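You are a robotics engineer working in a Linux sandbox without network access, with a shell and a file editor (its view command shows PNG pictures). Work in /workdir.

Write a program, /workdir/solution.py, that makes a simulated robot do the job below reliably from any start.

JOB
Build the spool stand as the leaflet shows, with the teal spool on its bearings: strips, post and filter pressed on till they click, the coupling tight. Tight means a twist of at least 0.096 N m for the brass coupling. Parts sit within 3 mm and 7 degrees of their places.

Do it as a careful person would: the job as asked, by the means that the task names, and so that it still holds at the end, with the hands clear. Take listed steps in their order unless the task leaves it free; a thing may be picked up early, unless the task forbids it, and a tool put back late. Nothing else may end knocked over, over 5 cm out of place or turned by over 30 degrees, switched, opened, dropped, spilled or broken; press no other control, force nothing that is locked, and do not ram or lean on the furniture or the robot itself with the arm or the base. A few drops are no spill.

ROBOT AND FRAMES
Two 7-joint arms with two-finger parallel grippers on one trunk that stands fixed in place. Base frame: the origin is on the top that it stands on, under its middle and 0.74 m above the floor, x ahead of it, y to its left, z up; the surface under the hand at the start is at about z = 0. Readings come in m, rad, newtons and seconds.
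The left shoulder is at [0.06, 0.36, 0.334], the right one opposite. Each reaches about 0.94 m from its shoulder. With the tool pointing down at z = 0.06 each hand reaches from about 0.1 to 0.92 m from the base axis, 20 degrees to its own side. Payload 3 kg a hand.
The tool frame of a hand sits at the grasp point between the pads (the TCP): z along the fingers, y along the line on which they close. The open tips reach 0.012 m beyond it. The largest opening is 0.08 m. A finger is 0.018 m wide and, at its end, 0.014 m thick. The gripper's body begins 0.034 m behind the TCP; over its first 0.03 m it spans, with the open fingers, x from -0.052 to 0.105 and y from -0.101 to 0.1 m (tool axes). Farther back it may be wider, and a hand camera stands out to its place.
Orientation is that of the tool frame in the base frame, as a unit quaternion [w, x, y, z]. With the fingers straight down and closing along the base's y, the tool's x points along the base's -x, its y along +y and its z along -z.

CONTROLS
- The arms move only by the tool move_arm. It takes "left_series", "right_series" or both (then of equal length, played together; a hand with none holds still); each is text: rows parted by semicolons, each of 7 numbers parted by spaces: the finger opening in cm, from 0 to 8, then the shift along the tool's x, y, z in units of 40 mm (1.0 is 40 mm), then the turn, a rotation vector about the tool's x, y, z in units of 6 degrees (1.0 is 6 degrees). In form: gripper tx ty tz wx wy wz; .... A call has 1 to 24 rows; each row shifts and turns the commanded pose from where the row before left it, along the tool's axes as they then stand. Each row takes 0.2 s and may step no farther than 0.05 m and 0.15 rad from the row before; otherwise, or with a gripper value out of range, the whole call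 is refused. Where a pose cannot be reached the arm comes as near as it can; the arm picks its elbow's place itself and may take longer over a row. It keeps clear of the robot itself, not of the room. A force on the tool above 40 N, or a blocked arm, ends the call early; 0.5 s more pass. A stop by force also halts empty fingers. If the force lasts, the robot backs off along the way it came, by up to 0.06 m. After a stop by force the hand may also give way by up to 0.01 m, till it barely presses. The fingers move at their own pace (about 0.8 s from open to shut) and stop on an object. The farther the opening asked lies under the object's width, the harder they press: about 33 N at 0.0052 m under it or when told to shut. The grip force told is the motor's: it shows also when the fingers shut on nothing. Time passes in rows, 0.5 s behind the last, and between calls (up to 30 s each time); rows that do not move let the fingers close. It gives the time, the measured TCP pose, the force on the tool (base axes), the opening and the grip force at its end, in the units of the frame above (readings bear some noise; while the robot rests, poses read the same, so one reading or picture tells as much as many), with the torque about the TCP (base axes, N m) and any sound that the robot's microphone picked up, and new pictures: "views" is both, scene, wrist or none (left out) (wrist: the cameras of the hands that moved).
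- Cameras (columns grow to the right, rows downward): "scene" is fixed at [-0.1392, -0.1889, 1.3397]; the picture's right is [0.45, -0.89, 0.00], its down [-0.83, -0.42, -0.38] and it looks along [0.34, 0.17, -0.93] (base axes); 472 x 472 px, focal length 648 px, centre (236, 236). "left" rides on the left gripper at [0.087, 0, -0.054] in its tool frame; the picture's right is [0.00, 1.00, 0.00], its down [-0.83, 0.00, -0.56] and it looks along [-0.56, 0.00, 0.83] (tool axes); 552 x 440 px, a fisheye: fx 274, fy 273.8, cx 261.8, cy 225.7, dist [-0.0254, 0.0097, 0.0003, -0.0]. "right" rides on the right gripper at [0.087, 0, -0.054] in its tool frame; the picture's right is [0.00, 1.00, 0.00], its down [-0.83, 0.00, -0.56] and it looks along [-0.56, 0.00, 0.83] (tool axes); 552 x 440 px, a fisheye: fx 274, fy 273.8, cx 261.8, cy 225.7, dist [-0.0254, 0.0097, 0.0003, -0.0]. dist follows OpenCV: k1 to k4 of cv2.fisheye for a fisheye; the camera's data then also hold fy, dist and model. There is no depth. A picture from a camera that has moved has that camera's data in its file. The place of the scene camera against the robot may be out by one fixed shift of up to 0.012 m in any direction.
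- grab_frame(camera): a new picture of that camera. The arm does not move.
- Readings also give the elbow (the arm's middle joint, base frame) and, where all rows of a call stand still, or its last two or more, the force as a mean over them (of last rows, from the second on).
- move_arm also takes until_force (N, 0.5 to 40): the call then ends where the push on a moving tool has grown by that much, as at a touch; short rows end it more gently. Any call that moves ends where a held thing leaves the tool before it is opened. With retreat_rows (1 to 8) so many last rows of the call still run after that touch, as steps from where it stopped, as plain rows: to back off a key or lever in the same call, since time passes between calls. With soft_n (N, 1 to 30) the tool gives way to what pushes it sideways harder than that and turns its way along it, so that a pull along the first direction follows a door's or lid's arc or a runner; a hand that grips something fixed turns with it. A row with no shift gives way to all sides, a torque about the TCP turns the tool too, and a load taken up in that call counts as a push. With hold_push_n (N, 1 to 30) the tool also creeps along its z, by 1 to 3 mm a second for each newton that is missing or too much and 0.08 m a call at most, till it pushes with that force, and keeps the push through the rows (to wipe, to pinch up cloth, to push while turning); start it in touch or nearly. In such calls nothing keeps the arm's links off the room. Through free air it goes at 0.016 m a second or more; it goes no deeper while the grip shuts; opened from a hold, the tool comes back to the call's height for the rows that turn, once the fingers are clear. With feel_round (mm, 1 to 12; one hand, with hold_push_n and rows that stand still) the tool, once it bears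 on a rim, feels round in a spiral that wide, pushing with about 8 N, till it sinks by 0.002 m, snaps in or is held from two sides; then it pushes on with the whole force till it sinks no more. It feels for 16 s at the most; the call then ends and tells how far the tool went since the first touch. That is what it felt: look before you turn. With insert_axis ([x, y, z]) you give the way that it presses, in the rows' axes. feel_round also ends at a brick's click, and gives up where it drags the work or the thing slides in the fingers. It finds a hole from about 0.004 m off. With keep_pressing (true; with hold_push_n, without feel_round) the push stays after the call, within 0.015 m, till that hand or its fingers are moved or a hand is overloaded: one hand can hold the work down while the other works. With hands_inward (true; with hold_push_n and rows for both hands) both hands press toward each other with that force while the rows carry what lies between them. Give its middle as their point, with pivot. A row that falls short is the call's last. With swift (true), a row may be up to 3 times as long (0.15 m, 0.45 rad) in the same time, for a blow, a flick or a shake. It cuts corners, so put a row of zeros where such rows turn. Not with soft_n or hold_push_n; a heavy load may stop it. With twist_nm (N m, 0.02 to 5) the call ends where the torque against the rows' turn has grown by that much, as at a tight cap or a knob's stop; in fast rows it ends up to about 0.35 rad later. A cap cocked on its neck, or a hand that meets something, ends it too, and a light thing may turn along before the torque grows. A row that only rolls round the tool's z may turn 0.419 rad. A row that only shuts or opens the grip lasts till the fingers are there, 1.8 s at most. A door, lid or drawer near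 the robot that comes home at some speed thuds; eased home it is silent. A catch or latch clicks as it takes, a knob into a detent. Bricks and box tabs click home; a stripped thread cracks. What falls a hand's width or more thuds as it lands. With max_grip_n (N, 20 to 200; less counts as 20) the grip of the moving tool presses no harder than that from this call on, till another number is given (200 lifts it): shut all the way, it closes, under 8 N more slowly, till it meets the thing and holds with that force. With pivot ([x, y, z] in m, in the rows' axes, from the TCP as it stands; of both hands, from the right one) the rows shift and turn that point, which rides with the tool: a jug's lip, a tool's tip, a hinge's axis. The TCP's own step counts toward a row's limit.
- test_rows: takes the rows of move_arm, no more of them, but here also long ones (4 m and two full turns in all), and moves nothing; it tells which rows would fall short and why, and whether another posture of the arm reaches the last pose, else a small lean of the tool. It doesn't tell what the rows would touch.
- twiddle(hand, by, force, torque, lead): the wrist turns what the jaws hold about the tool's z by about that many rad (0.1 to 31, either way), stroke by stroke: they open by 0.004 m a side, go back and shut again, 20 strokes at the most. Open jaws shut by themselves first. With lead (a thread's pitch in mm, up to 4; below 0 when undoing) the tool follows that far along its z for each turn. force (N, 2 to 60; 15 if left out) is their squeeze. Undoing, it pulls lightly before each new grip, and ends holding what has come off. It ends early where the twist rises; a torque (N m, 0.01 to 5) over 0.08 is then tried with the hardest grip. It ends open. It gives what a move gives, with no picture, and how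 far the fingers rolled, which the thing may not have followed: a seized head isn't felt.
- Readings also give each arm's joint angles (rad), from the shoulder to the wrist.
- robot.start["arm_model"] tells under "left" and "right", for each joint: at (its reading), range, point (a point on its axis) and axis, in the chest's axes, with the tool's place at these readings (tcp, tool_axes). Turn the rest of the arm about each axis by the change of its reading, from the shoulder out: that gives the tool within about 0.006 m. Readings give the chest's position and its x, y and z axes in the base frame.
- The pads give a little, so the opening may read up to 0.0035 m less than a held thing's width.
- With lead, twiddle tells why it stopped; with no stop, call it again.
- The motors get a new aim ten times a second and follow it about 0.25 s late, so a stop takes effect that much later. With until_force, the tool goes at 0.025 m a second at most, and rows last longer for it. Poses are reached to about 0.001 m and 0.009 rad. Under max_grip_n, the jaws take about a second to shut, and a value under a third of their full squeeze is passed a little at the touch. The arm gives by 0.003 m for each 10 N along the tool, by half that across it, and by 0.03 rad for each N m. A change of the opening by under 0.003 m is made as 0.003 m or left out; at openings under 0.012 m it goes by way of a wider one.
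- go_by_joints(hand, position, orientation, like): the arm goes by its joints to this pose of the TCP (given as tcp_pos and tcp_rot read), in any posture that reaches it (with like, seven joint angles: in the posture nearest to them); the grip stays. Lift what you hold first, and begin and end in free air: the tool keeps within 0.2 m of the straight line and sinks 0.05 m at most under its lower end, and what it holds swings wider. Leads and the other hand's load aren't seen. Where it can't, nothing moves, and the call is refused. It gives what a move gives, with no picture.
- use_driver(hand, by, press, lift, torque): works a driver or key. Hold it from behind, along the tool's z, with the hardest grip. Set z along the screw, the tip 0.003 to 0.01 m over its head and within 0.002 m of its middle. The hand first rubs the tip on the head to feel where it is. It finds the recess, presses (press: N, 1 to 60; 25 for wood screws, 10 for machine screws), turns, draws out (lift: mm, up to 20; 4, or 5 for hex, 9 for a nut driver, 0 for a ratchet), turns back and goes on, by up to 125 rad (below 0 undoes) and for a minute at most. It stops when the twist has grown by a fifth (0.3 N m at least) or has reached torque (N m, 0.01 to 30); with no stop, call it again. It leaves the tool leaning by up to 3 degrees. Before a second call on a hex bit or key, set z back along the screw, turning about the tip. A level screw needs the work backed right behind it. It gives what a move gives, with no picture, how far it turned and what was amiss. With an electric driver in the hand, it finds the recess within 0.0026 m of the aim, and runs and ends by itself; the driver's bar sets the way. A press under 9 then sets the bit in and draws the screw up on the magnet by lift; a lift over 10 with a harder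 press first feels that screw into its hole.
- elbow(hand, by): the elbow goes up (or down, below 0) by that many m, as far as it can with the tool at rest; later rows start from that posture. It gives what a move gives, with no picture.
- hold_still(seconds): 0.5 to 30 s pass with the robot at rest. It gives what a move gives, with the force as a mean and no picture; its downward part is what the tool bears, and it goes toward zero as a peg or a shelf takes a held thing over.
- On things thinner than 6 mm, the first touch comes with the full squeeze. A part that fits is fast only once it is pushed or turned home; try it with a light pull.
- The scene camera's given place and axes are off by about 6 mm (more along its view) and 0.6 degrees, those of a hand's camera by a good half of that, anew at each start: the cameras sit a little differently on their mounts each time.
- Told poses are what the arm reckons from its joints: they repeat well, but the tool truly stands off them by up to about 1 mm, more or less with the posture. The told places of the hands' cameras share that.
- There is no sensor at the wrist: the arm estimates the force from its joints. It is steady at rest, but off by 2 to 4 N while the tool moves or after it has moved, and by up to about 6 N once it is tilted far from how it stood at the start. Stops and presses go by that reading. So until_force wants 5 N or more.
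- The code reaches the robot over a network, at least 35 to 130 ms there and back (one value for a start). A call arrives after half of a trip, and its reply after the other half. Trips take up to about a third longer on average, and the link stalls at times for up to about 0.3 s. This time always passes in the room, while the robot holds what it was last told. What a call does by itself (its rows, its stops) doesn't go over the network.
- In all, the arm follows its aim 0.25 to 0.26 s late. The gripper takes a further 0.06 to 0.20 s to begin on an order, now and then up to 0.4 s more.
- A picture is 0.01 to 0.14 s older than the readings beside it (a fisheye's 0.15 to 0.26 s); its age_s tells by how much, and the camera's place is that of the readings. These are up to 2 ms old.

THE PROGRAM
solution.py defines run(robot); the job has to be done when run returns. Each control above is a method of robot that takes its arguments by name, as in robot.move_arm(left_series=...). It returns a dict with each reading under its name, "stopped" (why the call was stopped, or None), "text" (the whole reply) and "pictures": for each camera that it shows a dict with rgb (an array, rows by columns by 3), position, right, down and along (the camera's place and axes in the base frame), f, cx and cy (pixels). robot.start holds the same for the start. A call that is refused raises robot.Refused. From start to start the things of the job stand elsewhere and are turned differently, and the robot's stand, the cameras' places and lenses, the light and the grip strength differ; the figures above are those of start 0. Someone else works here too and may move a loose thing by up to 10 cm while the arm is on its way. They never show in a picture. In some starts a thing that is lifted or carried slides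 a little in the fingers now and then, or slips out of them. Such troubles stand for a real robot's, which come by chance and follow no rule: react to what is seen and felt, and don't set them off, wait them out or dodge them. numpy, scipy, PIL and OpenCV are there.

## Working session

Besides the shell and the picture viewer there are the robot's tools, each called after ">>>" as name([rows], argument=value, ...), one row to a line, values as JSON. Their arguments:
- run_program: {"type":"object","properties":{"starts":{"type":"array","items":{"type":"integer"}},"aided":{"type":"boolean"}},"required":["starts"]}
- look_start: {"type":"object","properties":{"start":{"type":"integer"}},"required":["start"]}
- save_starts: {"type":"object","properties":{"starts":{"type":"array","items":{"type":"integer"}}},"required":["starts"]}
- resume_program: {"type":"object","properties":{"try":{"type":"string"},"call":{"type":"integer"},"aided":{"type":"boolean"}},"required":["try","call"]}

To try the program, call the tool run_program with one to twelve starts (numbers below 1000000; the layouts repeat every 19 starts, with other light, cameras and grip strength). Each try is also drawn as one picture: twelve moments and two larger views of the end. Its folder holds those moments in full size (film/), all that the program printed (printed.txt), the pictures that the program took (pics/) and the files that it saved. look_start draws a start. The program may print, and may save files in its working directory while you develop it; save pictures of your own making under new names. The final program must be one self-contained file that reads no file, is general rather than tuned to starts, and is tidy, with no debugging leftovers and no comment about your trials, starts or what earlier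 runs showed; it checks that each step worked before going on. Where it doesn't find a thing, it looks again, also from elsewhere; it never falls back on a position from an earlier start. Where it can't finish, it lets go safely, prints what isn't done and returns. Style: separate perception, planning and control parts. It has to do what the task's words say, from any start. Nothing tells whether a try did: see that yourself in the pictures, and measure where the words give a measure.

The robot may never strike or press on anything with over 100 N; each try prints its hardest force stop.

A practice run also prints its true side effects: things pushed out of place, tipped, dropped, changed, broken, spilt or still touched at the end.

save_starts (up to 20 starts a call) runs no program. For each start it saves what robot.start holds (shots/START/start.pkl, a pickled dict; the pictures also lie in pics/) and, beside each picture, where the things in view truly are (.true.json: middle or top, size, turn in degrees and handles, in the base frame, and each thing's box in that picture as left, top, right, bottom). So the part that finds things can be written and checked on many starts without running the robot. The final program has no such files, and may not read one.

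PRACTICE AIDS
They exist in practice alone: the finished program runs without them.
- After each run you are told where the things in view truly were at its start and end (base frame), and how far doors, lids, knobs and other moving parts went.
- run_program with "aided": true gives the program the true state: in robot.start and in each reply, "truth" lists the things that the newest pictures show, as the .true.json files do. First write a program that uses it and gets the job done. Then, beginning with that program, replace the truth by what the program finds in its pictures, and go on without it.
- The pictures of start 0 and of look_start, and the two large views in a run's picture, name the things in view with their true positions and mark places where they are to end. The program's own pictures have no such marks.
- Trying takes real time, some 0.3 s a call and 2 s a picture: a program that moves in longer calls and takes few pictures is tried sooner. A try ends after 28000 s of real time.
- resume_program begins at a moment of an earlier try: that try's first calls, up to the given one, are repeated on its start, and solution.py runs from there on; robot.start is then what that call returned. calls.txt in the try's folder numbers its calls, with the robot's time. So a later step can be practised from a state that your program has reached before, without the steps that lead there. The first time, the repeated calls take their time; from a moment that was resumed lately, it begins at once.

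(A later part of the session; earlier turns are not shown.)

```bash
cd /workdir; cat dev/src/40_kin.py; wc -l runs/087_start123/calls.txt; cat runs/087_start123/pics/010_left.json; ls runs/087_start123/film
```

```text
# ======================================================================================
# Planning: the arms' kinematics, clearances and paths
# ======================================================================================

# Modified Denavit-Hartenberg rows (a, d, alpha) from the shoulder out, and the tool's length.
LINKS = [(0, 0, 0), (0, 0, -np.pi / 2), (0, 0.316, np.pi / 2), (0.0825, 0, np.pi / 2),
         (-0.0825, 0.384, -np.pi / 2), (0, 0, np.pi / 2), (0.088, 0, np.pi / 2)]
TOOL_LENGTH = 0.207
JOINT_ZERO = np.array([0, 0, 0, 0, 0, np.pi, np.pi])

# Balls that cover the right arm's links: (link, x, y, z, radius). The left arm is its mirror image.
LINK_BALLS = np.array([
    (0, 0, -0.07, 0, 0.06), (1, 0, 0, 0.07, 0.06), (1, 0, -0.09, 0.02, 0.06), (1, 0, -0.17, 0, 0.06),
    (2, 0, 0, -0.08, 0.06), (2, 0.04, 0.04, -0.02, 0.06), (2, 0.0825, 0.06, 0, 0.055),
    (3, 0, 0, 0.06, 0.055), (3, -0.05, 0.05, 0.03, 0.06), (3, -0.0825, 0.10, 0, 0.06),
    (4, 0, 0, -0.22, 0.06), (4, 0, 0.05, -0.17, 0.05), (4, 0, 0.08, -0.12, 0.04), (4, 0, 0.085, -0.06, 0.042),
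    (4, 0, 0.08, 0, 0.055), (4, 0, 0.035, 0, 0.05), (5, 0, 0, 0, 0.05), (5, 0.045, 0, 0, 0.05),
    (5, 0.088, 0.045, 0, 0.052), (5, 0.088, -0.01, 0, 0.05), (6, 0, 0, 0.075, 0.047),
    (6, 0.045, 0.02, 0.08, 0.028), (6, 0.045, -0.02, 0.08, 0.028)])
WRIST_BALLS = LINK_BALLS[:, 0] >= 5

# The fixed column under a shoulder, and the room above it that the upper arm needs even when it makes way.
ARM_FOOT = Boxes.spans((-155, 10, -97, 97, 0, 25), (-155, 72, -48, 48, 0, 150), (-130, 48, -72, 72, 0, 150), (0, 87, -14, 14, 0, 150),
                       (-58, 58, -58, 58, 140, 280))
FOOT_FRONT = Boxes.spans((0, 87, -55, 55, 0, 150))      # how near a held thing can come to the column's front
UPPER_ARM = Boxes.spans((-70, 70, -120, 120, 260, 400), (-70, 50, -60, 60, 400, 700))

ARM_MARGIN = 0.015      # the least room between an arm and a thing
ELBOW_ROOM = 0.025      # and between the two arms
FOOT_MARGIN = 0.021     # from this far off an arm's foot, the robot is sure to let a hand pass
LEVERS = np.array([0.6, 0.6, 0.5, 0.5, 0.25, 0.25, 0.12])       # about how far the hand goes for a radian of each joint


class Kinematics:
    """Forward and inverse kinematics of one arm."""

    def __init__(self, side, start):
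        model = start["arm_model"][side]
        mirror = np.sign(model["axis"][0][2])
        self.signs = np.array([mirror, 1, mirror, -1, mirror, -1, mirror])
        self.ball_places = LINK_BALLS[:, 1:4] * np.where(LINK_BALLS[:, :1] % 2, (1, 1, mirror), (1, mirror, 1))
        self.shoulder = np.add(start["chest position"], model["point"][0])
        self.foot = ARM_FOOT.moved(shift(*self.shoulder[:2]))
        self.feet = self.foot + self.foot.moved(shift(y=-2 * self.shoulder[1]))
        self.low, self.high = np.array(model["range"]).T
        self.whim, self.taste = 0.0, np.zeros(7)        # a random share of the strain, which makes plans come out differently
        self.shunned = []                               # tool poses at which the task at hand has failed

    @staticmethod
    def link(index, angles):
        a, d, alpha = LINKS[index]
        c, s, ca, sa = np.cos(angles), np.sin(angles), np.cos(alpha), np.sin(alpha)
        out = np.zeros((len(angles), 4, 4))
        out[:, 0, 0], out[:, 0, 1] = c, -s
        out[:, 1, 0], out[:, 1, 1], out[:, 2, 0], out[:, 2, 1] = s * ca, c * ca, s * sa, c * sa
        out[:, 1, 2], out[:, 2, 2], out[:, :, 3] = -sa, ca, (a, -d * sa, d * ca, 1)
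        return out

    def frames(self, joints):
        """For each posture, the frames of the seven links and of the tool."""
        angles = np.atleast_2d(joints) * self.signs + JOINT_ZERO
        frame, out = shift(*self.shoulder), []
        for index in range(7):
            frame = frame @ self.link(index, angles[:, index])
            out.append(frame)
        return np.stack(out + [frame @ shift(z=TOOL_LENGTH)], 1)

    def tool(self, joints):
        return self.frames(joints)[0, 7]

    def keeps_in(self, space, joints):
        """For each posture, whether the TCP lies between the two corners of the space."""
        places = self.frames(joints)[:, 7, :3, 3]
        return ((places > space[0]) & (places < space[1])).all(1)

    def balls(self, frames):
        links = frames[:, LINK_BALLS[:, 0].astype(int)]
        return np.einsum("nbij,bj->nbi", links[..., :3, :3], self.ball_places) + links[..., :3, 3]

    def slack(self, joints):
        """How far the nearest joint is from its limit."""
        return np.minimum(joints - self.low, self.high - joints).min(-1)

    def strain(self, joints):
        """How awkward postures are: joints near their limits, the elbow low or stretched, the wrist twisted."""
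        room = np.minimum(joints - self.low, self.high - joints)
        room[..., 3] += 0.15
        return ((np.maximum(0.45 - room, 0) ** 2).sum(-1) * 12 + 0.6 * joints[..., 2] ** 2 + 0.12 * joints[..., 4] ** 2
                + 0.08 * joints[..., 0] ** 2 + 6 * np.maximum(1.0 - joints[..., 3], 0) ** 2 + self.whim * np.sin(joints @ self.taste) ** 2)

    def aversion(self, tool):
        return sum(4 * np.exp(-np.sum(np.divide(apart(tool, other), (0.1, 0.4)) ** 2)) for other in self.shunned)

    def postures(self, pose, slack=0.06):
        """Postures that reach the pose, over the last joint's range, the easiest first."""
        last = np.arange(self.low[6], self.high[6], 0.04) * self.signs[6] + np.pi
        wrist = pose @ shift(z=-TOOL_LENGTH) @ np.linalg.inv(self.link(6, last))
        back = np.einsum("ni,nij->nj", self.shoulder - wrist[:, :3, 3], wrist[:, :3, :3])
        upper, fore = complex(-LINKS[3][0], -LINKS[2][1]), complex(LINKS[4][0], LINKS[4][1])
        cosine = (abs(upper) ** 2 + abs(fore) ** 2 - (back ** 2).sum(1)) / (2 * abs(upper) * abs(fore))
        elbow = np.angle(upper) - np.angle(fore) + np.arccos(np.clip(cosine, -1, 1))
        span = upper * np.exp(-1j * elbow) - fore
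        sine = back[:, 2] / (span.real + 1e-12)
        keep = (np.abs(cosine) < 1) & (np.abs(sine) < 1)
        last, wrist, back, elbow, span, sine = (v[keep] for v in (last, wrist, back, elbow, span, sine))
        found = []
        for roll in (np.arcsin(sine), np.pi - np.arcsin(sine)):
            bend = np.arctan2(span.imag, span.real * np.cos(roll)) - np.arctan2(back[:, 1], back[:, 0])
            outer = self.link(3, elbow) @ self.link(4, roll) @ self.link(5, bend)
            r = wrist[:, :3, :3] @ outer[:, :3, :3].transpose(0, 2, 1)
            for s in (1, -1):
                found.append(np.stack([np.arctan2(s * r[:, 1, 2], s * r[:, 0, 2]),
                                       s * np.arccos(np.clip(r[:, 2, 2], -1, 1)),
                                       np.arctan2(s * r[:, 2, 1], -s * r[:, 2, 0]), elbow, roll, bend, last], 1))
        middle = (self.low + self.high) / 2
        joints = ((np.concatenate(found) - JOINT_ZERO) * self.signs - middle + np.pi) % (2 * np.pi) - np.pi + middle
        joints = joints[self.slack(joints) > slack]
        return joints[np.argsort(self.strain(joints))]

    def follow(self, joints, poses, agility=0.065):
        """The postures with which the arm follows the poses by the least joint motion; None at a limit or near a singularity."""
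        out = []
        for pose in poses:
            for _ in range(6):
                frames = self.frames(joints)[0]
                error = np.r_[pose[:3, 3] - frames[7, :3, 3], rotvec(pose[:3, :3] @ frames[7, :3, :3].T)]
                axes = frames[:7, :3, 2] * self.signs[:, None]
                jacobian = np.vstack([np.cross(axes, frames[7, :3, 3] - frames[:7, :3, 3]).T, axes.T])
                if np.abs(error).max() < 3e-4:
                    break
                joints = joints + jacobian.T @ np.linalg.solve(jacobian @ jacobian.T + 1e-4 * np.eye(6), error)
            else:
                return None
            if self.slack(joints) < 0.02 or np.linalg.svd(jacobian, compute_uv=False)[-1] < agility:
                return None
            out.append(joints)
        return np.array(out)


class Clearance:
    """Tells how far one arm, with its hand and load, stays from the room, itself and the other arm."""

    def __init__(self, kinematics, opening, things, load=Boxes(), air=AIR, off_feet=ARM_MARGIN):
        """things: the boxes to avoid; load: boxes in the tool frame; air: the space in which paths keep the TCP."""
        self.kinematics, self.things = kinematics, things + (ARM_FOOT + UPPER_ARM).moved(shift(*kinematics.shoulder[:2] * (1, -1)))
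        self.hand = PALM.grown(3 * MM) + finger_boxes(opening) + load
        self.feet, self.air = kinematics.feet.grown(off_feet), air
        self.far_hand, self.far_balls, self.hands_meet = Boxes(), np.zeros((0, 4)), False

    def beside(self, other, joints, hands_meet=False):
        """The same, while the other arm stands in those postures."""
        both, frames = copy.copy(self), other.kinematics.frames(joints)
        both.far_hand = sum((other.hand.moved(tool) for tool in frames[:, 7]), Boxes())
        both.far_balls = np.vstack([np.c_[balls, LINK_BALLS[:, 4]] for balls in other.kinematics.balls(frames)])
        both.hands_meet = hands_meet
        return both

    def among(self, things):
        """The same among other things."""
        twin = copy.copy(self)
        twin.things = things
        return twin

    def hand_to_boxes(self, tools, things, far=0.08):
        boxes = tools[:, None] @ self.hand.poses
        n, h, t = np.nonzero(things.distances(boxes[..., :3, 3]) - np.linalg.norm(self.hand.halves, axis=1)[:, None] < far)
        gaps = np.full(len(tools), far)
        if len(n):
            np.minimum.at(gaps, n, box_gaps(boxes[n, h], self.hand.halves[h], things.poses[t], things.halves[t]))
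        return gaps

    def hand_to_balls(self, tools, centres, radii):
        local = (centres - tools[:, None, :3, 3]) @ tools[:, :3, :3]
        return (self.hand.distances(local).min(-1) - radii).min(-1)

    def of_hand(self, tools):
        """Clearance of the hand at these tool poses, up to 4 cm."""
        return self.hand_to_boxes(tools, self.things + self.feet, 0.04)

    def of_arm(self, joints):
        """Clearance of the links in these postures; that of the arm from itself counts fourfold, as it is known well."""
        frames = self.kinematics.frames(joints)
        balls, radii = self.kinematics.balls(frames), LINK_BALLS[:, 4] + ARM_MARGIN
        pairs = np.linalg.norm(balls[:, WRIST_BALLS, None] - balls[:, None, :4], axis=-1)
        return np.min([((self.things.near(balls, 0.15) + TABLE).distances(balls[:, 2:]).min(-1) - radii[2:]).min(-1),
                       (self.kinematics.foot.distances(balls[:, 12:]).min(-1) - radii[12:]).min(-1),
                       4 * (self.hand_to_balls(frames[:, 7], balls[:, :12], LINK_BALLS[:12, 4]) - 5 * MM),
                       4 * (pairs - LINK_BALLS[WRIST_BALLS, 4, None] - LINK_BALLS[:4, 4]).min((1, 2))], 0)

    def from_other_arm(self, joints):
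        """In these postures, the room that is left to the other arm and its hand beyond the least."""
        frames = self.kinematics.frames(joints)
        if not len(self.far_balls):
            return np.full(len(frames), np.inf)
        balls, tools, (centres, radii) = self.kinematics.balls(frames), frames[:, 7], (self.far_balls[:, :3], self.far_balls[:, 3])
        gaps = [(np.linalg.norm(balls[:, :, None] - centres, axis=-1) - LINK_BALLS[:, 4:] - radii).min((1, 2)) - ELBOW_ROOM,
                (self.far_hand.distances(balls).min(-1) - LINK_BALLS[:, 4]).min(-1) - ARM_MARGIN,
                self.hand_to_balls(tools, centres[None], radii) - ARM_MARGIN]
        return np.min(gaps if self.hands_meet else gaps + [self.hand_to_boxes(tools, self.far_hand) - 0.01], 0)

    def of(self, joints):
        """For each posture, the clearance from the room and that from the other arm."""
        alone = np.minimum(self.of_arm(joints), self.of_hand(self.kinematics.frames(joints)[:, 7]))
        return np.c_[alone, self.from_other_arm(joints)]


def waiting_postures(kinematics, rng):
    """Easy postures with the hand in the air on the arm's own side."""
    postures = []
    for farthest in [(0.62, 0.2, 0.6), (0.5, 0, 0.3)] * 600:
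        place = rng.uniform((0.2, -0.3, 0.17), farthest) * (1, np.sign(kinematics.shoulder[1]), 1)
        tool = shift(*place + (0, kinematics.shoulder[1], 0)) @ turn(z=rng.uniform(-2, 2)) @ DOWN @ turn(y=rng.uniform(0, 0.5))
        postures += list(kinematics.postures(tool, 0.3)[:1])
    return np.array(postures)


class Line:
    """The postures with which an arm runs straight through some tool poses, and how awkward they are."""

    def __init__(self, clearance, postures, cost):
        self.clearance, self.postures, self.cost = clearance, postures, cost
        self.first, self.last = postures[0], postures[-1]

    def last_balls(self):
        return self.clearance.kinematics.balls(self.clearance.kinematics.frames(self.last))[0]


def plan_lines(clearance, poses, near=None, tries=5, variety=0.15):
    """Lines through the poses whose postures differ by that much, the easiest first."""
    def links_gaps(postures):
        return np.minimum(clearance.of_arm(postures), clearance.from_other_arm(postures))

    kinematics = clearance.kinematics
    ends = kinematics.postures(poses[-1])
    if not len(ends) or clearance.of_hand(np.array(poses)).min() < 0 or not len(kinematics.postures(poses[0])):
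        return
    way = [poses[0]] + [p for a, b in zip(poses, poses[1:]) for p in between(a, b, 0.015, 0.12)]
    if clearance.of_hand(np.array(way)).min() < 0:
        return
    ends = ends[::1 + len(ends) // 60]
    gaps = links_gaps(ends)
    costs = kinematics.strain(ends) + 40 * np.maximum(0.02 - gaps, 0) + kinematics.aversion(poses[0])
    if near is not None:
        costs = costs + 0.25 * np.linalg.norm(ends - near, axis=1)
    tried = []
    for index in np.argsort(costs):
        if len(tried) < tries and gaps[index] > 0 and all(np.abs(ends[index] - q).max() > variety for q in tried):
            tried.append(ends[index])
            back = kinematics.follow(ends[index], way[::-1])
            if back is not None and links_gaps(back).min() > 0 and kinematics.slack(back).min() > 0.05:
                cramped = 100 * max(0.02 - clearance.of(back[-1]).min(), 0)
                yield Line(clearance, back[::-1], costs[index] + 0.3 * kinematics.strain(back[-1]) + cramped)


def plan_line(clearance, poses, near=None, tries=5):
    return next(plan_lines(clearance, poses, near, tries), None)


def plan_together(lines, helping):
    """Of lines for one arm and lines for the other, the easiest two that leave each other room: (cost, line, line) or None."""
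    def samples(line):
        return line.postures[np.linspace(0, len(line.postures) - 1, 4).astype(int)]

    if not lines or not helping:
        return None
    own, other = (np.array([line.last_balls() for line in group]) for group in (lines, helping))
    gaps = np.linalg.norm(own[:, None, :, None] - other[None, :, None], axis=-1) - LINK_BALLS[:, 4:] - LINK_BALLS[:, 4]
    gaps = gaps.min((2, 3)) - ELBOW_ROOM
    costs = np.add.outer([line.cost for line in lines], [line.cost for line in helping]) + 40 * np.maximum(0.03 - gaps, 0)
    for a, b in zip(*np.unravel_index(np.argsort(costs, None), costs.shape)):
        far = [helping[b].first, helping[b].last]
        if gaps[a, b] > 0 and lines[a].clearance.beside(helping[b].clearance, far).from_other_arm(samples(lines[a])).min() > 0:
            return costs[a, b], lines[a], helping[b]
    return None


def plan_run(clearance, posture, way, wanted=0.01):
    """The postures along the free part of a straight run from this posture; way is a shift in the base frame."""
    kinematics, run = clearance.kinematics, [posture]
    start = kinematics.tool(posture)
    least = np.minimum(clearance.of(posture) - 1 * MM, wanted)
    for tool in between(start, shift(*way) @ start, 0.02, 1):
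        onward = kinematics.follow(run[-1], [tool])
        if onward is None or kinematics.slack(onward[0]) < 0.1 or (clearance.of(onward) < least).any():
            break
        run.append(onward[0])
    return run


def plan_escape(clearance, posture, rng, wanted):
    """This posture and, if it is in close quarters, small steps from it each of which gains room."""
    def room(postures):
        gaps = np.minimum(clearance.of(postures), wanted)
        return gaps.min(1) + 0.05 * gaps.sum(1)

    way, heading = [posture], 0
    while len(way) < 16 and clearance.of(way[-1]).min() < wanted:
        steps = heading + rng.normal(size=(60, 7)) * 0.005 / LEVERS
        steps = way[-1] + steps * (0.03 / (np.abs(steps) @ LEVERS))[:, None]
        rooms = np.where(clearance.kinematics.slack(steps) > 0.05, room(steps), -np.inf)
        if rooms.max() < room(way[-1]) + 0.2 * MM:
            break
        way.append(steps[np.argmax(rooms)])
        heading = (way[-1] - way[-2]) / 2
    return way


def plan_path(clearance, start, goal, rng, attempts=300, wanted=0.025):
    """Postures between which straight joint moves lead from start to goal, without the start; None if none are found.

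    Two trees grow from the ends till they meet. Near an end that is in close quarters, less room is asked for.
    """
    def stride(a, b):
        """The farthest posture on the way from a to b up to which that is free."""
        way = np.linspace(a, b, 2 + int(np.abs(b - a) @ LEVERS / 0.025))
        for first in range(1, len(way), 8):
            steps = way[first:first + 8]
            needed = np.minimum((end_gaps + 0.04 * (np.abs(steps[:, None] - ends) @ LEVERS)[..., None]).min(1), wanted)
            blocked = (clearance.of(steps) < needed).any(1) | ~kinematics.keeps_in(air, steps)
            if blocked.any():
                return way[first + np.argmax(blocked) - 1]
        return b

    def is_handy(posture):
        return kinematics.keeps_in(air, posture)[0] and kinematics.tool(posture)[2, 2] < 0

    def grow(branches, aim):
        nearest = branches[np.argmin(np.abs([branch[-1] - aim for branch in branches]) @ LEVERS)]
        reached = stride(nearest[-1], aim)
        branches += [nearest + [reached]] * bool((reached != nearest[-1]).any())
        return nearest + [reached]

    def shortened(path):
        out = path[:1]
        while len(path) > 1:
            path = path[next(i for i in range(len(path) - 1, 0, -1) if i == 1 or stride(path[0], path[i]) is path[i]):]
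            out.append(path[0])
        return out

    kinematics = clearance.kinematics
    trees, paths = [[plan_escape(clearance, end, rng, wanted + 0.01)] for end in (start, goal)], []
    ends = np.array(trees[0][0] + trees[1][0])
    end_gaps, places = np.minimum(clearance.of(ends), wanted) - 2 * MM, kinematics.frames(ends)[:, 7, :3, 3]
    air = np.minimum(clearance.air[0], places.min(0) - 0.02), np.maximum(clearance.air[1], places.max(0) + 0.02)
    if stride(start, goal) is goal:
        return [goal]
    for attempt in range(attempts):
        tree, other = trees[attempt % 2], trees[1 - attempt % 2]
        branch = tree[rng.integers(len(tree)) if rng.random() < 0.6 else 0]
        if attempt % 4 < 2:
            heading = unit(rng.normal(size=3) + (0, np.sign(kinematics.shoulder[1]), 0.7))
            run = plan_run(clearance, branch[-1], heading * rng.uniform(0.1, 0.3), wanted)[1:]
            one = branch + list(itertools.takewhile(is_handy, run))
            tree += [one] * (len(one) > len(branch))
        else:
            aim = branch[-1] + rng.random() * (other[0][-1] - branch[-1]) + rng.normal(size=7) * rng.uniform(0.1, 0.6)
            aim = np.clip(aim, kinematics.low + 0.12, kinematics.high - 0.12)
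            one = grow(tree, aim) if is_handy(aim) else branch
        two = one[-1] is not branch[-1] and grow(other, one[-1])
        if two and two[-1] is one[-1]:
            paths.append(shortened((one + two[-2::-1])[::-1 if attempt % 2 else 1]))
        if len(paths) == 4 or paths and attempt > 60:
            break
    lengths = [np.linalg.norm(np.diff(path, axis=0) * LEVERS, axis=1).sum() + 0.1 * len(path) for path in paths]
    return paths[np.argmin(lengths)][1:] if paths else None


def along(path, spacing=0.12):
    """Postures all along a path."""
    return [q for a, b in zip(path, path[1:]) for q in np.linspace(a, b, 2 + int(np.abs(b - a) @ LEVERS / spacing))[1:]]


CRUISING = 0.19         # the height at which the hands cross the table


class Route:
    """Moves of the two arms, one after the other. Its methods give a route that goes on from this one, or None."""

    def __init__(self, clearances, joints, waiting_postures, rng):
        """clearances: of each arm as if the other were not there; joints: the postures in which they stand."""
        self.clearances, self.joints, self.waiting_postures, self.rng = clearances, joints, waiting_postures, rng
        self.moves = []         # (side, postures, whether the tool goes straight to the last of them)

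    def tool(self, side):
        return self.clearances[side].kinematics.tool(self.joints[side])

    def clearance(self, side, postures=None):
        """The clearance of an arm with the other where the route leaves it, or else in these postures."""
        other = OTHER[side]
        return self.clearances[side].beside(self.clearances[other], self.joints[other] if postures is None else postures)

    def through(self, side, postures, straight=False):
        longer = copy.copy(self)
        longer.joints, longer.moves = {**self.joints, side: postures[-1]}, [*self.moves, (side, postures, straight)]
        return longer

    def risen(self, side):
        """Lifts a hand that is low straight up, as far as that is free."""
        height = self.tool(side)[2, 3]
        run = plan_run(self.clearance(side), self.joints[side], (0, 0, CRUISING - height))[1:] if height < CRUISING - 0.03 else []
        return self.through(side, run, True) if run else self

    def retired(self, side, suits):
        """Takes an arm to an easy waiting posture that suits."""
        route = self.risen(side)
        clearance, joints, options = route.clearance(side), route.joints[side], self.waiting_postures[side]
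        options = options[clearance.kinematics.keeps_in(clearance.air, options)]
        options = options[np.argsort(clearance.kinematics.strain(options) + np.linalg.norm(options - joints, axis=1))]
        for posture in itertools.islice((option for option in options if suits(option) and clearance.of(option).min() > 0.03), 5):
            path = plan_path(clearance, joints, posture, self.rng, 120)
            if path:
                return route.through(side, path)
        return None

    def out_of_the_way(self, side, postures, wanted):
        """Takes this arm away from where the other one is going to be in these postures."""
        later, other = self.clearance(side, postures), self.clearances[OTHER[side]].kinematics
        crossed = (other.frames(postures)[:, 7, 1, 3] - self.tool(side)[1, 3]) * other.shoulder[1] < 0
        if later.from_other_arm(self.joints[side])[0] > wanted and not crossed.any():
            return self
        return self.retired(side, lambda posture: later.from_other_arm(posture)[0] > wanted)

    def cleared_for(self, side, goal, then):
        """Has the other arm make way for this one to go to the goal and on; if they hem each other in, this one gives way first."""
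        route, other = self, OTHER[side]
        for wanted in (0.05, 0.03, 0.012):
            path = plan_path(self.clearances[side], route.joints[side], goal, self.rng)
            cleared = path and route.out_of_the_way(other, [*along([route.joints[side], *path]), *then], wanted)
            if cleared or not path:
                return cleared
            route = route.out_of_the_way(side, [route.joints[other]], 0.065) or route
        return None

    def to(self, side, posture, run_in=None, then=(), make_way=True):
        """Brings an arm to a posture, with room to go on through the postures that follow.

        The last stretch is straight: it comes from that shift away, or else from above.
        """
        goal = self.clearances[side].kinematics.tool(posture)
        run_in = (0, 0, max(CRUISING - goal[2, 3], 0)) if run_in is None else run_in
        route = self.risen(side) if np.linalg.norm((goal - self.tool(side))[:2, 3]) > 0.13 else self
        if make_way:
            route = route.cleared_for(side, plan_run(self.clearances[side], posture, run_in)[-1], [posture, *then[::-2]])
        clearance = route and route.clearance(side)
        if not route or clearance.from_other_arm(posture)[0] < -8 * MM:
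            return None
        *run, before = plan_run(clearance, posture, run_in)
        for wanted in (0.025, 0.012):
            path = plan_path(clearance, route.joints[side], before, self.rng, wanted=wanted)
            if path:
                return route.through(side, path).through(side, run[::-1], True) if run else route.through(side, path)
        return None

    def gathered(self, *goals):
        """Brings both arms to postures near each other, if it can be done in the order given; a goal is (side, posture, run_in)."""
        for first, second in itertools.permutations(goals):
            route = self.to(*first)
            route = route and route.to(*second, make_way=False)
            if route:
                return route
        return None

1379 runs/087_start123/calls.txt
{"position": [0.3524, 0.2417, 0.409], "right": [-0.0019, 1.0, 0.0007], "down": [0.9973, 0.0018, 0.0741], "along": [0.0741, 0.0009, -0.9973], "f": 274.0, "cx": 261.8, "cy": 225.7, "fy": 273.8, "dist": [-0.0254, 0.0097, 0.0003, -0.0], "model": "fisheye", "age_s": 0.198}00_0s.png
01_60s.png
02_127s.png
03_207s.png
04_297s.png
05_493s.png
06_676s.png
07_974s.png
08_1140s.png
09_1407s.png
10_1649s.png
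11_1941s.png
```

```bash
cd /workdir; cat > dev/timeline.py <<'EOF'
import sys, json, glob, os, re
import numpy as np
run=sys.argv[1]
calls=[l.split() for l in open(f'{run}/calls.txt')]
pics=sorted((p for p in glob.glob(f'{run}/pics/*.json') if not os.path.basename(p).startswith('000_')), key=lambda p:int(os.path.basename(p).split('_')[0]))
k=0; seq=''; last=0
lo,hi=(int(sys.argv[2]),int(sys.argv[3])) if len(sys.argv)>2 else (0,10**9)
for c in calls:
    n,t,name=int(c[0]),float(c[1]),c[3]
    if name=='grab_frame':
        d=json.load(open(pics[k])); b=os.path.basename(pics[k])[:-5]; k+=1
        if lo<=n<=hi: print(n,int(t),seq,b,[int(v*1000) for v in d['position']])
        seq=''
    elif name!='hold_still':
        seq+={'move_arm':'m','go_by_joints':'J','twiddle':'T'}.get(name,'?')+(f'({t-last:.0f})' if t-last>4.5 else '')
    last=t
print(k,len(pics))
EOF
python3 dev/timeline.py runs/087_start123 | cut -c1-90
```

```text
2 2  002_left [403, 461, 341]
3 2  003_right [551, -120, 352]
6 5 m 007_right [352, -151, 409]
9 8 m 010_left [352, 241, 409]
12 12 m 014_left [352, 460, 409]
15 15 m 017_right [352, 59, 409]
21 38 J(16)JJm 025_left [139, 146, 146]
25 43 JJ 030_left [164, 28, 128]
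29 48 JJ 035_left [270, 80, 120]
35 58 JJJm 042_right [139, 76, 147]
41 65 JJJm 050_right [244, 54, 128]
48 74 JJJJm 058_right [227, 193, 121]
57 116 m(31)mJJJmm 069_right [319, 55, 109]
60 118 m 072_right [318, 56, 68]
66 124 mmmm 079_right [319, 56, 108]
77 137 mJJmmmmmm 092_right [337, 205, 109]
85 146 mmJJmm 101_right [314, 104, 119]
88 149 m 104_right [313, 103, 79]
96 162 mmm(5)mmm 114_right [427, 76, 119]
105 185 m(13)mJJJmm 125_left [273, 318, 179]
108 187 m 128_left [273, 318, 138]
114 194 mmmm 134_left [274, 318, 179]
131 220 JJmmmmmmJmmmmmm 154_left [274, 318, 179]
136 228 JJm 159_left [380, 211, 258]
140 231 Jm 164_left [284, 97, 258]
144 250 J(17)m 169_left [393, 366, 267]
148 254 Jm 173_left [380, 441, 268]
153 260 JJm 178_left [397, 85, 153]
159 269 JJJm 185_left [313, 196, 168]
163 273 Jm 189_left [222, 120, 168]
171 291 m(7)mJJmm 198_left [412, 425, 108]
174 293 m 201_left [412, 425, 68]
180 300 mmmm 208_left [413, 426, 108]
188 344 mJmJ(32)Jm 218_left [398, 432, 150]
192 349 Jm 222_left [307, 304, 166]
196 355 Jm 226_left [437, 230, 140]
203 365 mJJJm 234_right [253, 77, 174]
208 373 JJm 239_right [389, 42, 143]
213 380 JJm 245_right [358, 218, 143]
225 399 mJJJmmmmmm 258_left [413, 425, 108]
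232 416 m(7)JJmm 265_left [370, 298, 173]
235 418 m 268_left [370, 299, 134]
241 424 mmmm 275_left [370, 297, 173]
258 453 mJmmmm(6)mmJmmmmmm 293_left [369, 298, 173]
264 460 mJJm 299_left [101, 201, 337]
269 467 JJm 305_left [264, 65, 212]
275 476 JJJJ 311_left [68, 80, 136]
282 491 J(7)JJJm 318_left [377, 217, 267]
286 495 Jm 323_left [280, 101, 267]
290 499 Jm 327_left [404, 119, 152]
295 508 JJm 332_left [224, 120, 167]
299 513 Jm 336_left [313, 195, 167]
307 522 mmJJmm 345_left [375, 424, 124]
310 524 m 348_left [375, 424, 84]
316 531 mmmm 354_left [376, 424, 124]
327 545 mmJJmJJmm 365_left [343, 106, 243]
328 545  366_right [319, -104, 360]
331 547 m 370_left [343, 106, 243]
332 548  371_right [314, -83, 342]
339 555 mmmmm 378_left [346, 149, 277]
340 556  379_right [310, -60, 323]
351 573 JJJJmJJJm 390_left [471, 400, 192]
352 573  391_right [373, 138, 151]
355 576 m 394_left [471, 400, 192]
356 576  395_right [372, 138, 105]
367 588 mmmmmmmmm 407_left [471, 400, 192]
368 588  408_right [372, 139, 136]
378 607 mmJJJJmm 418_left [307, -6, 139]
381 609 m 422_left [307, -4, 99]
387 615 mmmm 428_left [307, -3, 139]
396 627 Jmmmmmm 437_left [288, 77, 140]
403 637 mJJmm 444_left [361, -96, 108]
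406 639 m 447_left [360, -96, 68]
412 646 mmmm 454_left [360, -96, 108]
425 666 mmJJJmJJJmm 467_left [309, 300, 140]
426 666  468_right [359, 88, 275]
429 668 m 471_left [309, 300, 140]
430 668  472_right [345, 109, 266]
437 676 mmmmm 480_left [338, 345, 152]
438 676  481_right [329, 134, 257]
447 690 JJJmJJm 490_left [545, 129, 219]
448 691  491_right [194, 76, 172]
451 693 m 494_left [545, 129, 219]
452 693  495_right [194, 77, 127]
463 705 mmmmmmmmm 506_left [545, 129, 219]
464 705  507_right [194, 77, 157]
476 726 mmJJJJJJmm 520_right [265, -12, 105]
479 728 m 523_right [266, -11, 65]
485 735 mmmm 529_right [267, -11, 105]
498 759 mmJJJJmJJmm 543_left [465, 41, 266]
499 759  544_right [474, -151, 341]
502 761 m 547_left [470, 18, 254]
503 761  548_right [474, -151, 341]
510 769 mmmmm 555_left [474, -7, 240]
511 769  556_right [461, -197, 368]
517 786 J(10)JJm 562_left [395, -6, 94]
520 788 m 565_left [394, -6, 77]
523 791 m 569_left [395, -8, 48]
531 798 mmmmmm 577_left [389, 2, 46]
534 801 m 580_left [386, 10, 47]
539 806 mmm 585_left [384, 11, 102]
551 826 mmJJJJJJmm 597_right [301, -11, 105]
554 828 m 600_right [300, -12, 65]
560 835 mmmm 607_right [301, -11, 105]
572 853 mmJJJmJJmm 619_left [281, 99, 206]
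573 853  620_right [361, -80, 268]
576 855 m 623_left [290, 77, 192]
577 855  624_right [361, -80, 268]
584 863 mmmmm 631_left [298, 55, 176]
585 863  632_right [393, -116, 295]
595 880 JJJJmJJm 643_left [315, -52, 95]
596 880  644_right [518, 156, 319]
599 882 m 647_left [316, -51, 73]
600 882  648_right [518, 156, 319]
603 885 m 651_left [318, -51, 43]
604 885  652_right [518, 156, 319]
612 892 mmmmmm 660_left [312, -41, 43]
613 893  661_right [518, 156, 319]
616 896 m 664_left [308, -33, 45]
617 896  665_right [518, 156, 319]
622 901 mmm 670_left [308, -32, 101]
623 901  671_right [518, 156, 319]
635 922 mmJJJJJJmm 683_left [124, -114, 142]
638 924 m 687_left [125, -115, 101]
644 931 mmmm 693_left [125, -115, 141]
654 945 mmJmJJmm 703_left [332, 74, 343]
655 945  704_right [385, -105, 221]
658 947 m 707_left [332, 74, 343]
659 947  708_right [386, -80, 214]
666 955 mmmmm 715_left [343, 107, 386]
667 956  716_right [385, -51, 205]
677 974 JJJJJJJm 727_left [421, 268, 154]
678 974  728_right [151, 206, 108]
681 976 m 731_left [421, 268, 154]
682 977  732_right [152, 211, 89]
685 979 m 735_left [421, 268, 154]
686 979  736_right [152, 212, 60]
694 987 mmmmmm 744_left [421, 268, 154]
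695 987  745_right [158, 201, 59]
698 990 m 748_left [421, 268, 154]
699 990  749_right [162, 193, 60]
704 995 mmm 754_left [421, 268, 154]
705 995  755_right [162, 192, 115]
714 1005 mmmJJmm 764_right [335, -13, 105]
717 1007 m 767_right [337, -12, 64]
723 1014 mmmm 773_right [336, -12, 105]
735 1030 mJJJJmJJmm 786_left [426, 67, 182]
736 1030  787_right [368, -123, 228]
739 1032 m 790_left [406, 52, 171]
740 1032  791_right [368, -123, 228]
747 1040 mmmmm 798_left [382, 38, 160]
748 1040  799_right [358, -165, 262]
762 1063 JJJJJJJJJJJm 813_left [252, 270, 109]
763 1063  814_right [77, 67, 277]
766 1065 m 817_left [253, 269, 87]
767 1065  818_right [77, 67, 277]
770 1068 m 821_left [253, 270, 56]
771 1068  822_right [77, 67, 277]
779 1075 mmmmmm 830_left [258, 261, 57]
780 1076  831_right [77, 67, 277]
783 1079 m 834_left [264, 251, 59]
784 1079  835_right [77, 67, 277]
789 1084 mmm 841_left [263, 251, 114]
790 1084  842_right [77, 67, 277]
801 1101 mmJJJJJmm 853_right [338, 203, 109]
804 1103 m 856_right [338, 204, 69]
810 1110 mmmm 862_right [337, 205, 108]
823 1127 mmJJJmJJJmm 875_left [451, 272, 243]
824 1127  876_right [338, 71, 232]
827 1129 m 879_left [435, 252, 235]
828 1129  880_right [338, 71, 232]
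835 1137 mmmmm 887_left [418, 230, 226]
836 1137  888_right [314, 60, 280]
848 1156 mJJJJmJJJm 901_left [319, 64, 206]
849 1156  902_right [483, 207, 187]
852 1159 m 905_left [317, 66, 172]
853 1159  906_right [483, 207, 187]
858 1166 mJm 911_left [315, 68, 152]
859 1166  912_right [444, 169, 57]
871 1183 mmmmmmmm(6)mm 924_left [309, 79, 165]
872 1183  925_right [420, 146, 23]
897 1226 m(5)mmmmmm(6)mmmmmmmmmmJJJJmm 951_left [350, 240, 139]
900 1228 m 954_left [350, 240, 98]
907 1237 mmmmm 961_left [324, 267, 136]
914 1246 mJJmm 968_left [405, 401, 109]
917 1249 m 971_left [406, 400, 69]
923 1255 mmmm 977_left [407, 400, 109]
934 1271 mmJJJmJmm 989_left [359, 127, 190]
935 1271  990_right [497, -111, 316]
938 1273 m 993_left [359, 127, 190]
939 1273  994_right [487, -112, 290]
946 1281 mmmmm 1001_left [307, 132, 207]
947 1281  1002_right [476, -114, 264]
962 1305 mJJJJJJmJJJJm 1017_left [429, 301, 60]
963 1306  1018_right [143, 98, 173]
966 1308 m 1021_left [429, 301, 60]
967 1308  1022_right [144, 93, 138]
973 1314 mJJm 1028_left [429, 206, 56]
974 1314  1029_right [145, 91, 120]
986 1330 mmmmmmmm(6)mm 1041_left [398, 196, 23]
987 1331  1042_right [149, 81, 131]
1013 1376 m(5)mmmmmm(6)mmmmmmmmmmJJJJJmm 1069_right [393, 312, 111]
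1016 1379 m 1072_right [391, 312, 70]
1022 1385 mmmm 1078_right [391, 311, 109]
1034 1399 mmJJJmJJmm 1090_left [368, 86, 383]
1035 1400  1091_right [432, -104, 206]
1038 1402 m 1094_left [379, 74, 362]
1039 1402  1095_right [432, -104, 206]
1046 1410 mmmmm 1103_left [394, 60, 340]
1047 1410  1104_right [466, -142, 228]
1057 1423 JJJmJJJm 1114_left [328, 233, 185]
1058 1423  1115_right [486, -42, 200]
1061 1426 m 1118_left [330, 234, 142]
1062 1426  1119_right [486, -42, 200]
1074 1439 mmmmmmmmmm 1131_left [330, 235, 176]
1075 1440  1132_right [486, -42, 200]
1083 1452 mmJJmm 1140_right [149, 82, 101]
1086 1454 m 1143_right [150, 83, 62]
1092 1461 mmmm 1149_right [151, 83, 101]
1103 1474 mJJmmmmmm 1160_right [364, -72, 102]
1111 1484 mJJJmm 1169_right [211, -81, 118]
1114 1487 m 1172_right [211, -82, 78]
1120 1493 mmmm 1178_right [210, -81, 118]
1133 1518 mJ(7)JJJJJJJmm 1191_left [182, -33, 282]
1134 1518  1192_right [420, -58, 215]
1137 1520 m 1195_left [204, -47, 273]
1138 1520  1196_right [420, -58, 215]
1145 1528 mmmmm 1203_left [230, -61, 266]
1146 1529  1204_right [453, -45, 257]
1159 1548 mJJJJmJJJJm 1217_left [417, 231, 192]
1160 1548  1218_right [250, 59, 160]
1164 1551 Jm 1222_left [417, 231, 192]
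1165 1552  1223_right [281, 67, 170]
1171 1563 mmm(6)m 1230_left [417, 230, 163]
1172 1563  1231_right [299, 81, 131]
1223 1753 mmmmmmmmT(6)mT(6)mT(6)mT(7)mT(7)mT(7)mT(6)mT(7)mT(7)mT(6)mT(6)mT(7)mT(6)mT(6)mT(
1224 1754  1285_right [280, 69, 170]
1236 1770 mmmJJJJJmm 1297_right [271, 195, 162]
1239 1772 m 1300_right [271, 195, 122]
1245 1778 mmmm 1306_right [270, 196, 162]
1256 1793 mJJmmmmmm 1317_right [325, 3, 162]
1265 1804 mmJJJmm 1326_left [337, 130, 119]
1268 1806 m 1329_left [338, 131, 77]
1274 1813 mmmm 1335_left [338, 131, 118]
1284 1827 mJJmJJmm 1345_left [263, 0, 153]
1285 1827  1346_right [456, -108, 268]
1288 1829 m 1349_left [263, 0, 153]
1289 1830  1350_right [443, -89, 254]
1296 1837 mmmmm 1357_left [224, 11, 190]
1297 1837  1358_right [428, -67, 240]
1316 1868 JJJJJJJJJJJJJmJJm 1378_left [526, 424, 241]
1317 1869  1379_right [419, 227, 209]
1320 1871 m 1382_left [526, 424, 241]
1321 1871  1383_right [417, 228, 187]
1333 1885 mmmmmmmmmm 1395_left [526, 424, 241]
1334 1886  1396_right [417, 229, 221]
1342 1898 mJJJmm 1404_right [286, -206, 288]
1345 1900 m 1407_right [288, -206, 248]
1351 1907 mmmm 1413_right [287, -205, 288]
1359 1918 JJmJJm 1421_left [610, 110, 342]
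1360 1918  1422_right [229, 79, 311]
1363 1922 m 1425_left [610, 110, 342]
1364 1922  1426_right [233, 80, 281]
1375 1934 mmmmmmmmm 1437_left [610, 110, 342]
1376 1934  1438_right [233, 81, 310]
265 265
```

```bash
cd /workdir; cat > solution.py <<'EOF'
import pickle
def run(robot):
    s = robot.start
    print(s.get("text"))
    for k, v in s.items():
        if k.startswith(("left", "right")):
            print(k, v)
    robot.grab_frame(camera="scene")
    robot.grab_frame(camera="left")
    robot.grab_frame(camera="right")
EOF
sed -n 176,190p runs/087_start123/calls.txt
```

```text
176 296.8 s move_arm
177 298.1 s move_arm
178 299.1 s move_arm
179 300.1 s hold_still
180 300.2 s grab_frame
181 303.2 s move_arm
182 306.2 s go_by_joints
183 309.1 s move_arm
184 340.7 s go_by_joints
185 342.2 s go_by_joints
186 343.1 s move_arm
187 344.2 s hold_still
188 344.3 s grab_frame
189 347.3 s go_by_joints
190 348.7 s move_arm
```

>>> resume_program(try="087_start123", call=183)

```text
start 123: the program ran to its end; ended at 308 s after 3 calls; force stops 0; side effects: rs cheek is still touched; picture: runs/088_start123/film.png
truly, at the start (base frame, m): white stand base middle [0.181, 0.113, 0.007], turned -46.0 degrees; blue side frame middle [0.47, 0.411, 0.012], turned -97.0 degrees; blue side frame middle [0.388, 0.027, 0.012], turned 112.0 degrees; ball bearing middle [0.211, -0.115, 0.015], turned -91.0 degrees; ball bearing middle [0.253, -0.116, 0.015], turned -91.0 degrees; ball bearing middle [0.295, -0.117, 0.015], turned -91.0 degrees; ball bearing middle [0.337, -0.117, 0.015], turned -91.0 degrees; teal filament spool middle [0.346, -0.195, 0.084], turned 9.0 degrees; yellow cover strip middle [0.362, 0.18, 0.005], turned -109.0 degrees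; yellow cover strip middle [0.437, 0.242, 0.005], turned -88.0 degrees; blue guide post middle [0.279, 0.317, 0.01], turned -92.0 degrees; brass coupling middle [0.173, 0.366, 0.009], turned 52.0 degrees; pink dust filter middle [0.294, 0.252, 0.011], turned -22.0 degrees; leaflet middle [0.573, 0.075, 0.133], turned -91.0 degrees; grey spool chock middle [0.346, -0.195, 0.011], turned -81.0 degrees
truly, at the end (base frame, m): white stand base middle [0.301, 0.119, 0.007], turned -61.0 degrees; blue side frame middle [0.47, 0.411, 0.012], turned -97.0 degrees; blue side frame middle [0.388, 0.027, 0.012], turned 112.0 degrees; ball bearing middle [0.211, -0.115, 0.015], turned -91.0 degrees; ball bearing middle [0.253, -0.116, 0.015], turned -91.0 degrees; ball bearing middle [0.295, -0.117, 0.015], turned -91.0 degrees; ball bearing middle [0.337, -0.117, 0.015], turned -91.0 degrees; teal filament spool middle [0.346, -0.195, 0.084], turned 9.0 degrees; yellow cover strip middle [0.456, 0.306, 0.173], turned -116.0 degrees; yellow cover strip middle [0.437, 0.242, 0.005], turned -88.0 degrees; blue guide post middle [0.279, 0.317, 0.01], turned -92.0 degrees; brass coupling middle [0.172, 0.291, 0.009], turned 22.0 degrees; pink dust filter middle [0.294, 0.252, 0.011], turned -22.0 degrees; leaflet middle [0.573, 0.075, 0.133], turned -91.0 degrees; grey spool chock middle [0.346, -0.195, 0.011], turned -81.0 degrees; blue radio module middle [0.375, -0.345, 0.007], turned -90.0 degrees
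clock: 307.9
left_tcp_pos: [0.4524, 0.3061, 0.1828]
left_tcp_rot: [0.093, 0.865, 0.47, 0.148]
left_wrist_force: [0.5, 1.2, 0.6]
left_ft_torque: [-0.09, -0.01, -0.15]
left_gripper_width: 0.0274
left_grasp_force: 27.8
left_joint angles: [1.051, -0.421, -1.138, 2.831, -1.203, 0.342, -1.141]
left_elbow: [0.077, 0.4821, 0.637]
right_tcp_pos: [0.4451, -0.1698, 0.304]
right_tcp_rot: [-0.047, -0.703, 0.709, -0.045]
right_wrist_force: [1.2, -1.0, 0.4]
right_ft_torque: [0.04, 0.13, -0.12]
right_gripper_width: 0.0155
right_grasp_force: 0.1
right_joint angles: [0.422, -0.288, 0.073, 2.447, -0.106, 1.049, -1.012]
right_elbow: [0.048, -0.3591, 0.6598]
left joints allow a turn about the tool's z of: [2.618, -4.887]
the left forearm leant on something, up to 58 N
chest position: [0.0, -0.0002, 0.3341]
chest axes: [[1.0, 0.0, 0.0], [0.0, 1.0, 0.0], [0.0, 0.0, 1.0]]
hardest press of base, trunk or arm so far: 36 N
stops so far: 1
stopped in row 2 (left hand): the arm was blocked (forearm on something outside); the commanded pose is now the measured one
left_tcp_pos [0.4524, 0.3061, 0.1828]
left_tcp_rot [0.093, 0.865, 0.47, 0.148]
left_wrist_force [0.5, 1.2, 0.6]
left_ft_torque [-0.09, -0.01, -0.15]
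left_gripper_width 0.0274
left_grasp_force 27.8
left_joint angles [1.051, -0.421, -1.138, 2.831, -1.203, 0.342, -1.141]
left_elbow [0.077, 0.4821, 0.637]
right_tcp_pos [0.4451, -0.1698, 0.304]
right_tcp_rot [-0.047, -0.703, 0.709, -0.045]
right_wrist_force [1.2, -1.0, 0.4]
right_ft_torque [0.04, 0.13, -0.12]
right_gripper_width 0.0155
right_grasp_force 0.1
right_joint angles [0.422, -0.288, 0.073, 2.447, -0.106, 1.049, -1.012]
right_elbow [0.048, -0.3591, 0.6598]
left joints allow a turn about the tool's z of [2.618, -4.887]
```

```bash
cd /workdir; cp dev/final_v2.py solution.py; ls runs/088_start123 runs/088_start123/pics; cat dev/load.py; cat dev/harness.py | head -80
```

```text
runs/088_start123:
calls.txt
film
film.png
pics
printed.txt
solution.py

runs/088_start123/pics:
213_scene.json
213_scene.png
214_left.json
214_left.png
215_right.json
215_right.png
import glob,pickle,json,time,sys
sys.path.insert(0,'/workdir/dev')
for _f in sorted(glob.glob('/workdir/dev/src/*.py')): exec(compile(open(_f).read(),_f,'exec'))
np.set_printoptions(precision=3,suppress=True,linewidth=170)
from vis import wr,grid,gain
def start(i): return pickle.load(open(f'/workdir/shots/{i}/start.pkl','rb'))
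def truth(i):
    out=[]
    for c in ('scene','left','right'):
        for t in json.load(open(f'/workdir/shots/{i}/pics/000_{c}.true.json'))['things']:
            if not any(o['name']==t['name'] and o['centre']==t['centre'] for o in out): out.append(t)
    return out
exec(open('/workdir/dev/dbg.py').read())
def offline(path):
    d=pickle.load(open(path,'rb'))
    class R: start=d['readings']
    crew=Crew(R()); restore_state(crew,d)
    for s,(aim,grip) in d['arms'].items(): crew.arms[s].aim,crew.arms[s].grip=aim,grip
    return crew
def run_views(run, names, spread=(0.4, 0.08)):
    """Views from a run's pics folder; the other hand is taken to be far away."""
    from PIL import Image
    S = []
    for n in names:
        j = json.load(open(f'/workdir/runs/{run}/pics/{n}.json')); j['rgb'] = np.array(Image.open(f'/workdir/runs/{run}/pics/{n}.png').convert('RGB'))
        side = n.split('_')[1]; cam = pose_of(np.stack([j['right'], j['down'], j['along']], 1), j['position'])
        S.append(dict(pic=j, side=side, tools={side: cam @ inverse(LENS), OTHER[side]: shift(-1, 0, 2)}, openings={s: 0.08 for s in SIDES}))
    return mkviews(S, None, spread)[0]
# ---- dev harness ----
import pickle, time, os, traceback
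np.set_printoptions(precision=3, suppress=True, linewidth=170)
_log = None
CALLS = [0]; TROUBLES = [0]; MAX_TROUBLES = 12
def log(*a):
    global _log
    if _log is None: _log = open('log.txt', 'w')
    print(f"[{CALLS[0]}]", *a, file=_log, flush=True)
exec(open('/workdir/dev/dbg.py').read())
_call = Link.call
def _logged(self, name, **kw):
    try:
        r = _call(self, name, **kw)
    except Trouble as t:
        log('REFUSED', name, t, {k: np.round(v, 3) if isinstance(v, list) else v for k, v in kw.items()}, [np.round(self.readings[s + '_joint angles'], 2) for s in SIDES]); raise
    CALLS[0] += 1
    if name not in ('grab_frame', 'hold_still'):
        sd = kw.get('hand') or ('left' if 'left_series' in kw else 'right')
        extra = [l for l in r['text'].split('\n') if l and not l.startswith(('left_', 'right_', 'clock', 'chest', 'truth', 'head', 'stopped')) and 'joints allow' not in l]
        opts = {k: v for k, v in kw.items() if k not in ('left_series', 'right_series', 'position', 'orientation', 'like', 'hand')}
        miss = np.abs(np.array(r[sd + '_joint angles']) - kw['like']).max() if 'like' in kw else 0
        log(f"  t={r['clock']:.1f}", name[:4], sd[0], np.round(np.array(r[sd + '_tcp_pos']) / MM, 1), 'F', np.round(r[sd + '_wrist_force'], 1), f"w{r[sd + '_gripper_width'] / MM:.1f} g{r[sd + '_grasp_force']:.0f}", opts or '', f"miss{miss:.2f}" if miss > 0.1 else '', r['stopped'] or '', *extra)
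    return r
Link.call = _logged
_look = Crew.look
def _looked(self, *sides, **kw):
    V = _look(self, *sides, **kw)
    for v in V:
        v.tag = f"{CALLS[0]:04d}_{v.side}"
    return V
Crew.look = _looked
_View = View.__init__
def _vinit(self, picture, *a):
    _View(self, picture, *a); self.picture = picture
View.__init__ = _vinit
def dump_views(name, V, crew):
    pickle.dump(dict(S=[dict(pic=v.picture, side=v.side, tools={s: t.prior for s, t in v.tools.items()}, openings=v.openings) for v in V], state=state_of(crew)), open(name + '.pkl', 'wb'))
def save_im(name, im): cv2.imwrite(name + '.png', np.ascontiguousarray(im[..., ::-1]))
def state_of(crew):
    c = crew.cell
    return dict(le=c.left_edge, fe=c.far_edge, fx=(c.fixtures.poses, c.fixtures.halves), calls=CALLS[0], fitted={k: c.parts.index(p) for k, p in c.fitted.items()}, stands2=[(c.parts.index(p) if p in c.parts else None, b.poses, b.halves) for p, b in c.stands.items()], leans=[p.spread is LEANING for p in c.parts], hints=c.hints, workplace=c.workplace, done=c.done, troubles=crew.troubles, ways={s: a.way_out for s, a in crew.arms.items()},
                origins=[p.origin and (p.origin[0].side, all_grasps(p).index(p.origin[0].grasp), p.origin[1]) for p in c.parts],
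                priors=[p.place.prior for p in c.parts], grasps=[p.grasp and all_grasps(p).index(p.grasp) for p in c.parts], rng=pickle.dumps(crew.rng),
                parts=[(p.kind.name, c.parts.index(p.carrier) if isinstance(p.carrier, Body) else p.carrier, p.place.pose, p.place.spread) for p in c.parts],
                lenses={s: (l.pose, l.spread) for s, l in crew.lenses.items()}, arms={s: (a.aim, a.grip) for s, a in crew.arms.items()},
                readings={k: v for k, v in crew.link.readings.items() if k not in ('pictures', 'truth')})
def checkpoint(crew, name):
    pickle.dump(state_of(crew), open(f'ck_{name}.pkl', 'wb')); log('CHECKPOINT', name)
def restored(robot, path):
    d = pickle.load(open(path, 'rb'))
    robot_start = dict(d['readings']); robot_start.update(robot.start)
    class R:
        start = robot_start
        def __getattr__(self, k): return getattr(robot, k)
    crew = Crew(R()); restore_state(crew, d); CALLS[0] = d['calls']
    for s, (aim, grip) in d['arms'].items(): crew.arms[s].aim, crew.arms[s].grip = aim, grip
    return crew
def guarded(body):
    def run(robot):
        box = {}
        try:
            body(robot, box)
        except Exception as e:
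            log(traceback.format_exc()); print('failed:', e)
            if 'crew' in box: checkpoint(box['crew'], 'fail')
    return run
_fit = fit
SAVE_FITS = [True]
def fit(views, bodies, others=(), reaches=(9, 5, 2.5, 2)):
    edges = _fit(views, bodies, others, reaches)
    import inspect
    who = [f.function for f in inspect.stack()[1:4]]
    if SAVE_FITS[0] and not {'find', 'find_leaflet', 'candidates', 'has_gone', 'follow_base', 'find_on_seat'} & set(who) and 0 < len(views) <= 4 and 'revise' not in who and all(hasattr(v, 'tag') for v in views):
        os.makedirs('fits', exist_ok=True)
        for v in views:
            try: save_im('fits/' + v.tag, draw(v, edges, 560))
            except Exception as e: log('draw', e)
        pickle.dump(dict(S=[dict(pic=v.picture, side=v.side, tools={s: t.prior for s, t in v.tools.items()}, openings=v.openings) for v in views], state=state_of(CREW[0]), truth=CREW[0].link.readings.get('truth')), open('fits/' + views[-1].tag + '.pkl', 'wb'))
        log('   fit', *[f"{getattr(b, 'name', '?')[:2]} {agreement(edges, b):.2f} n{sum(len(e.index) for e in edges if e.body is b)} {np.round(b.place.offset() / np.repeat([MM, DEG], 3), 1) if b.name != 'bearing' or b.carrier in SIDES or len(bodies) == 1 else ''}" for b in bodies if hasattr(b, 'name')], *[s[0] + str(np.round(t.offset()[:3] / MM, 1)) for s, t in views[-1].tools.items() if t.spread.max() > 1e-6 and len(views) > 1])
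```

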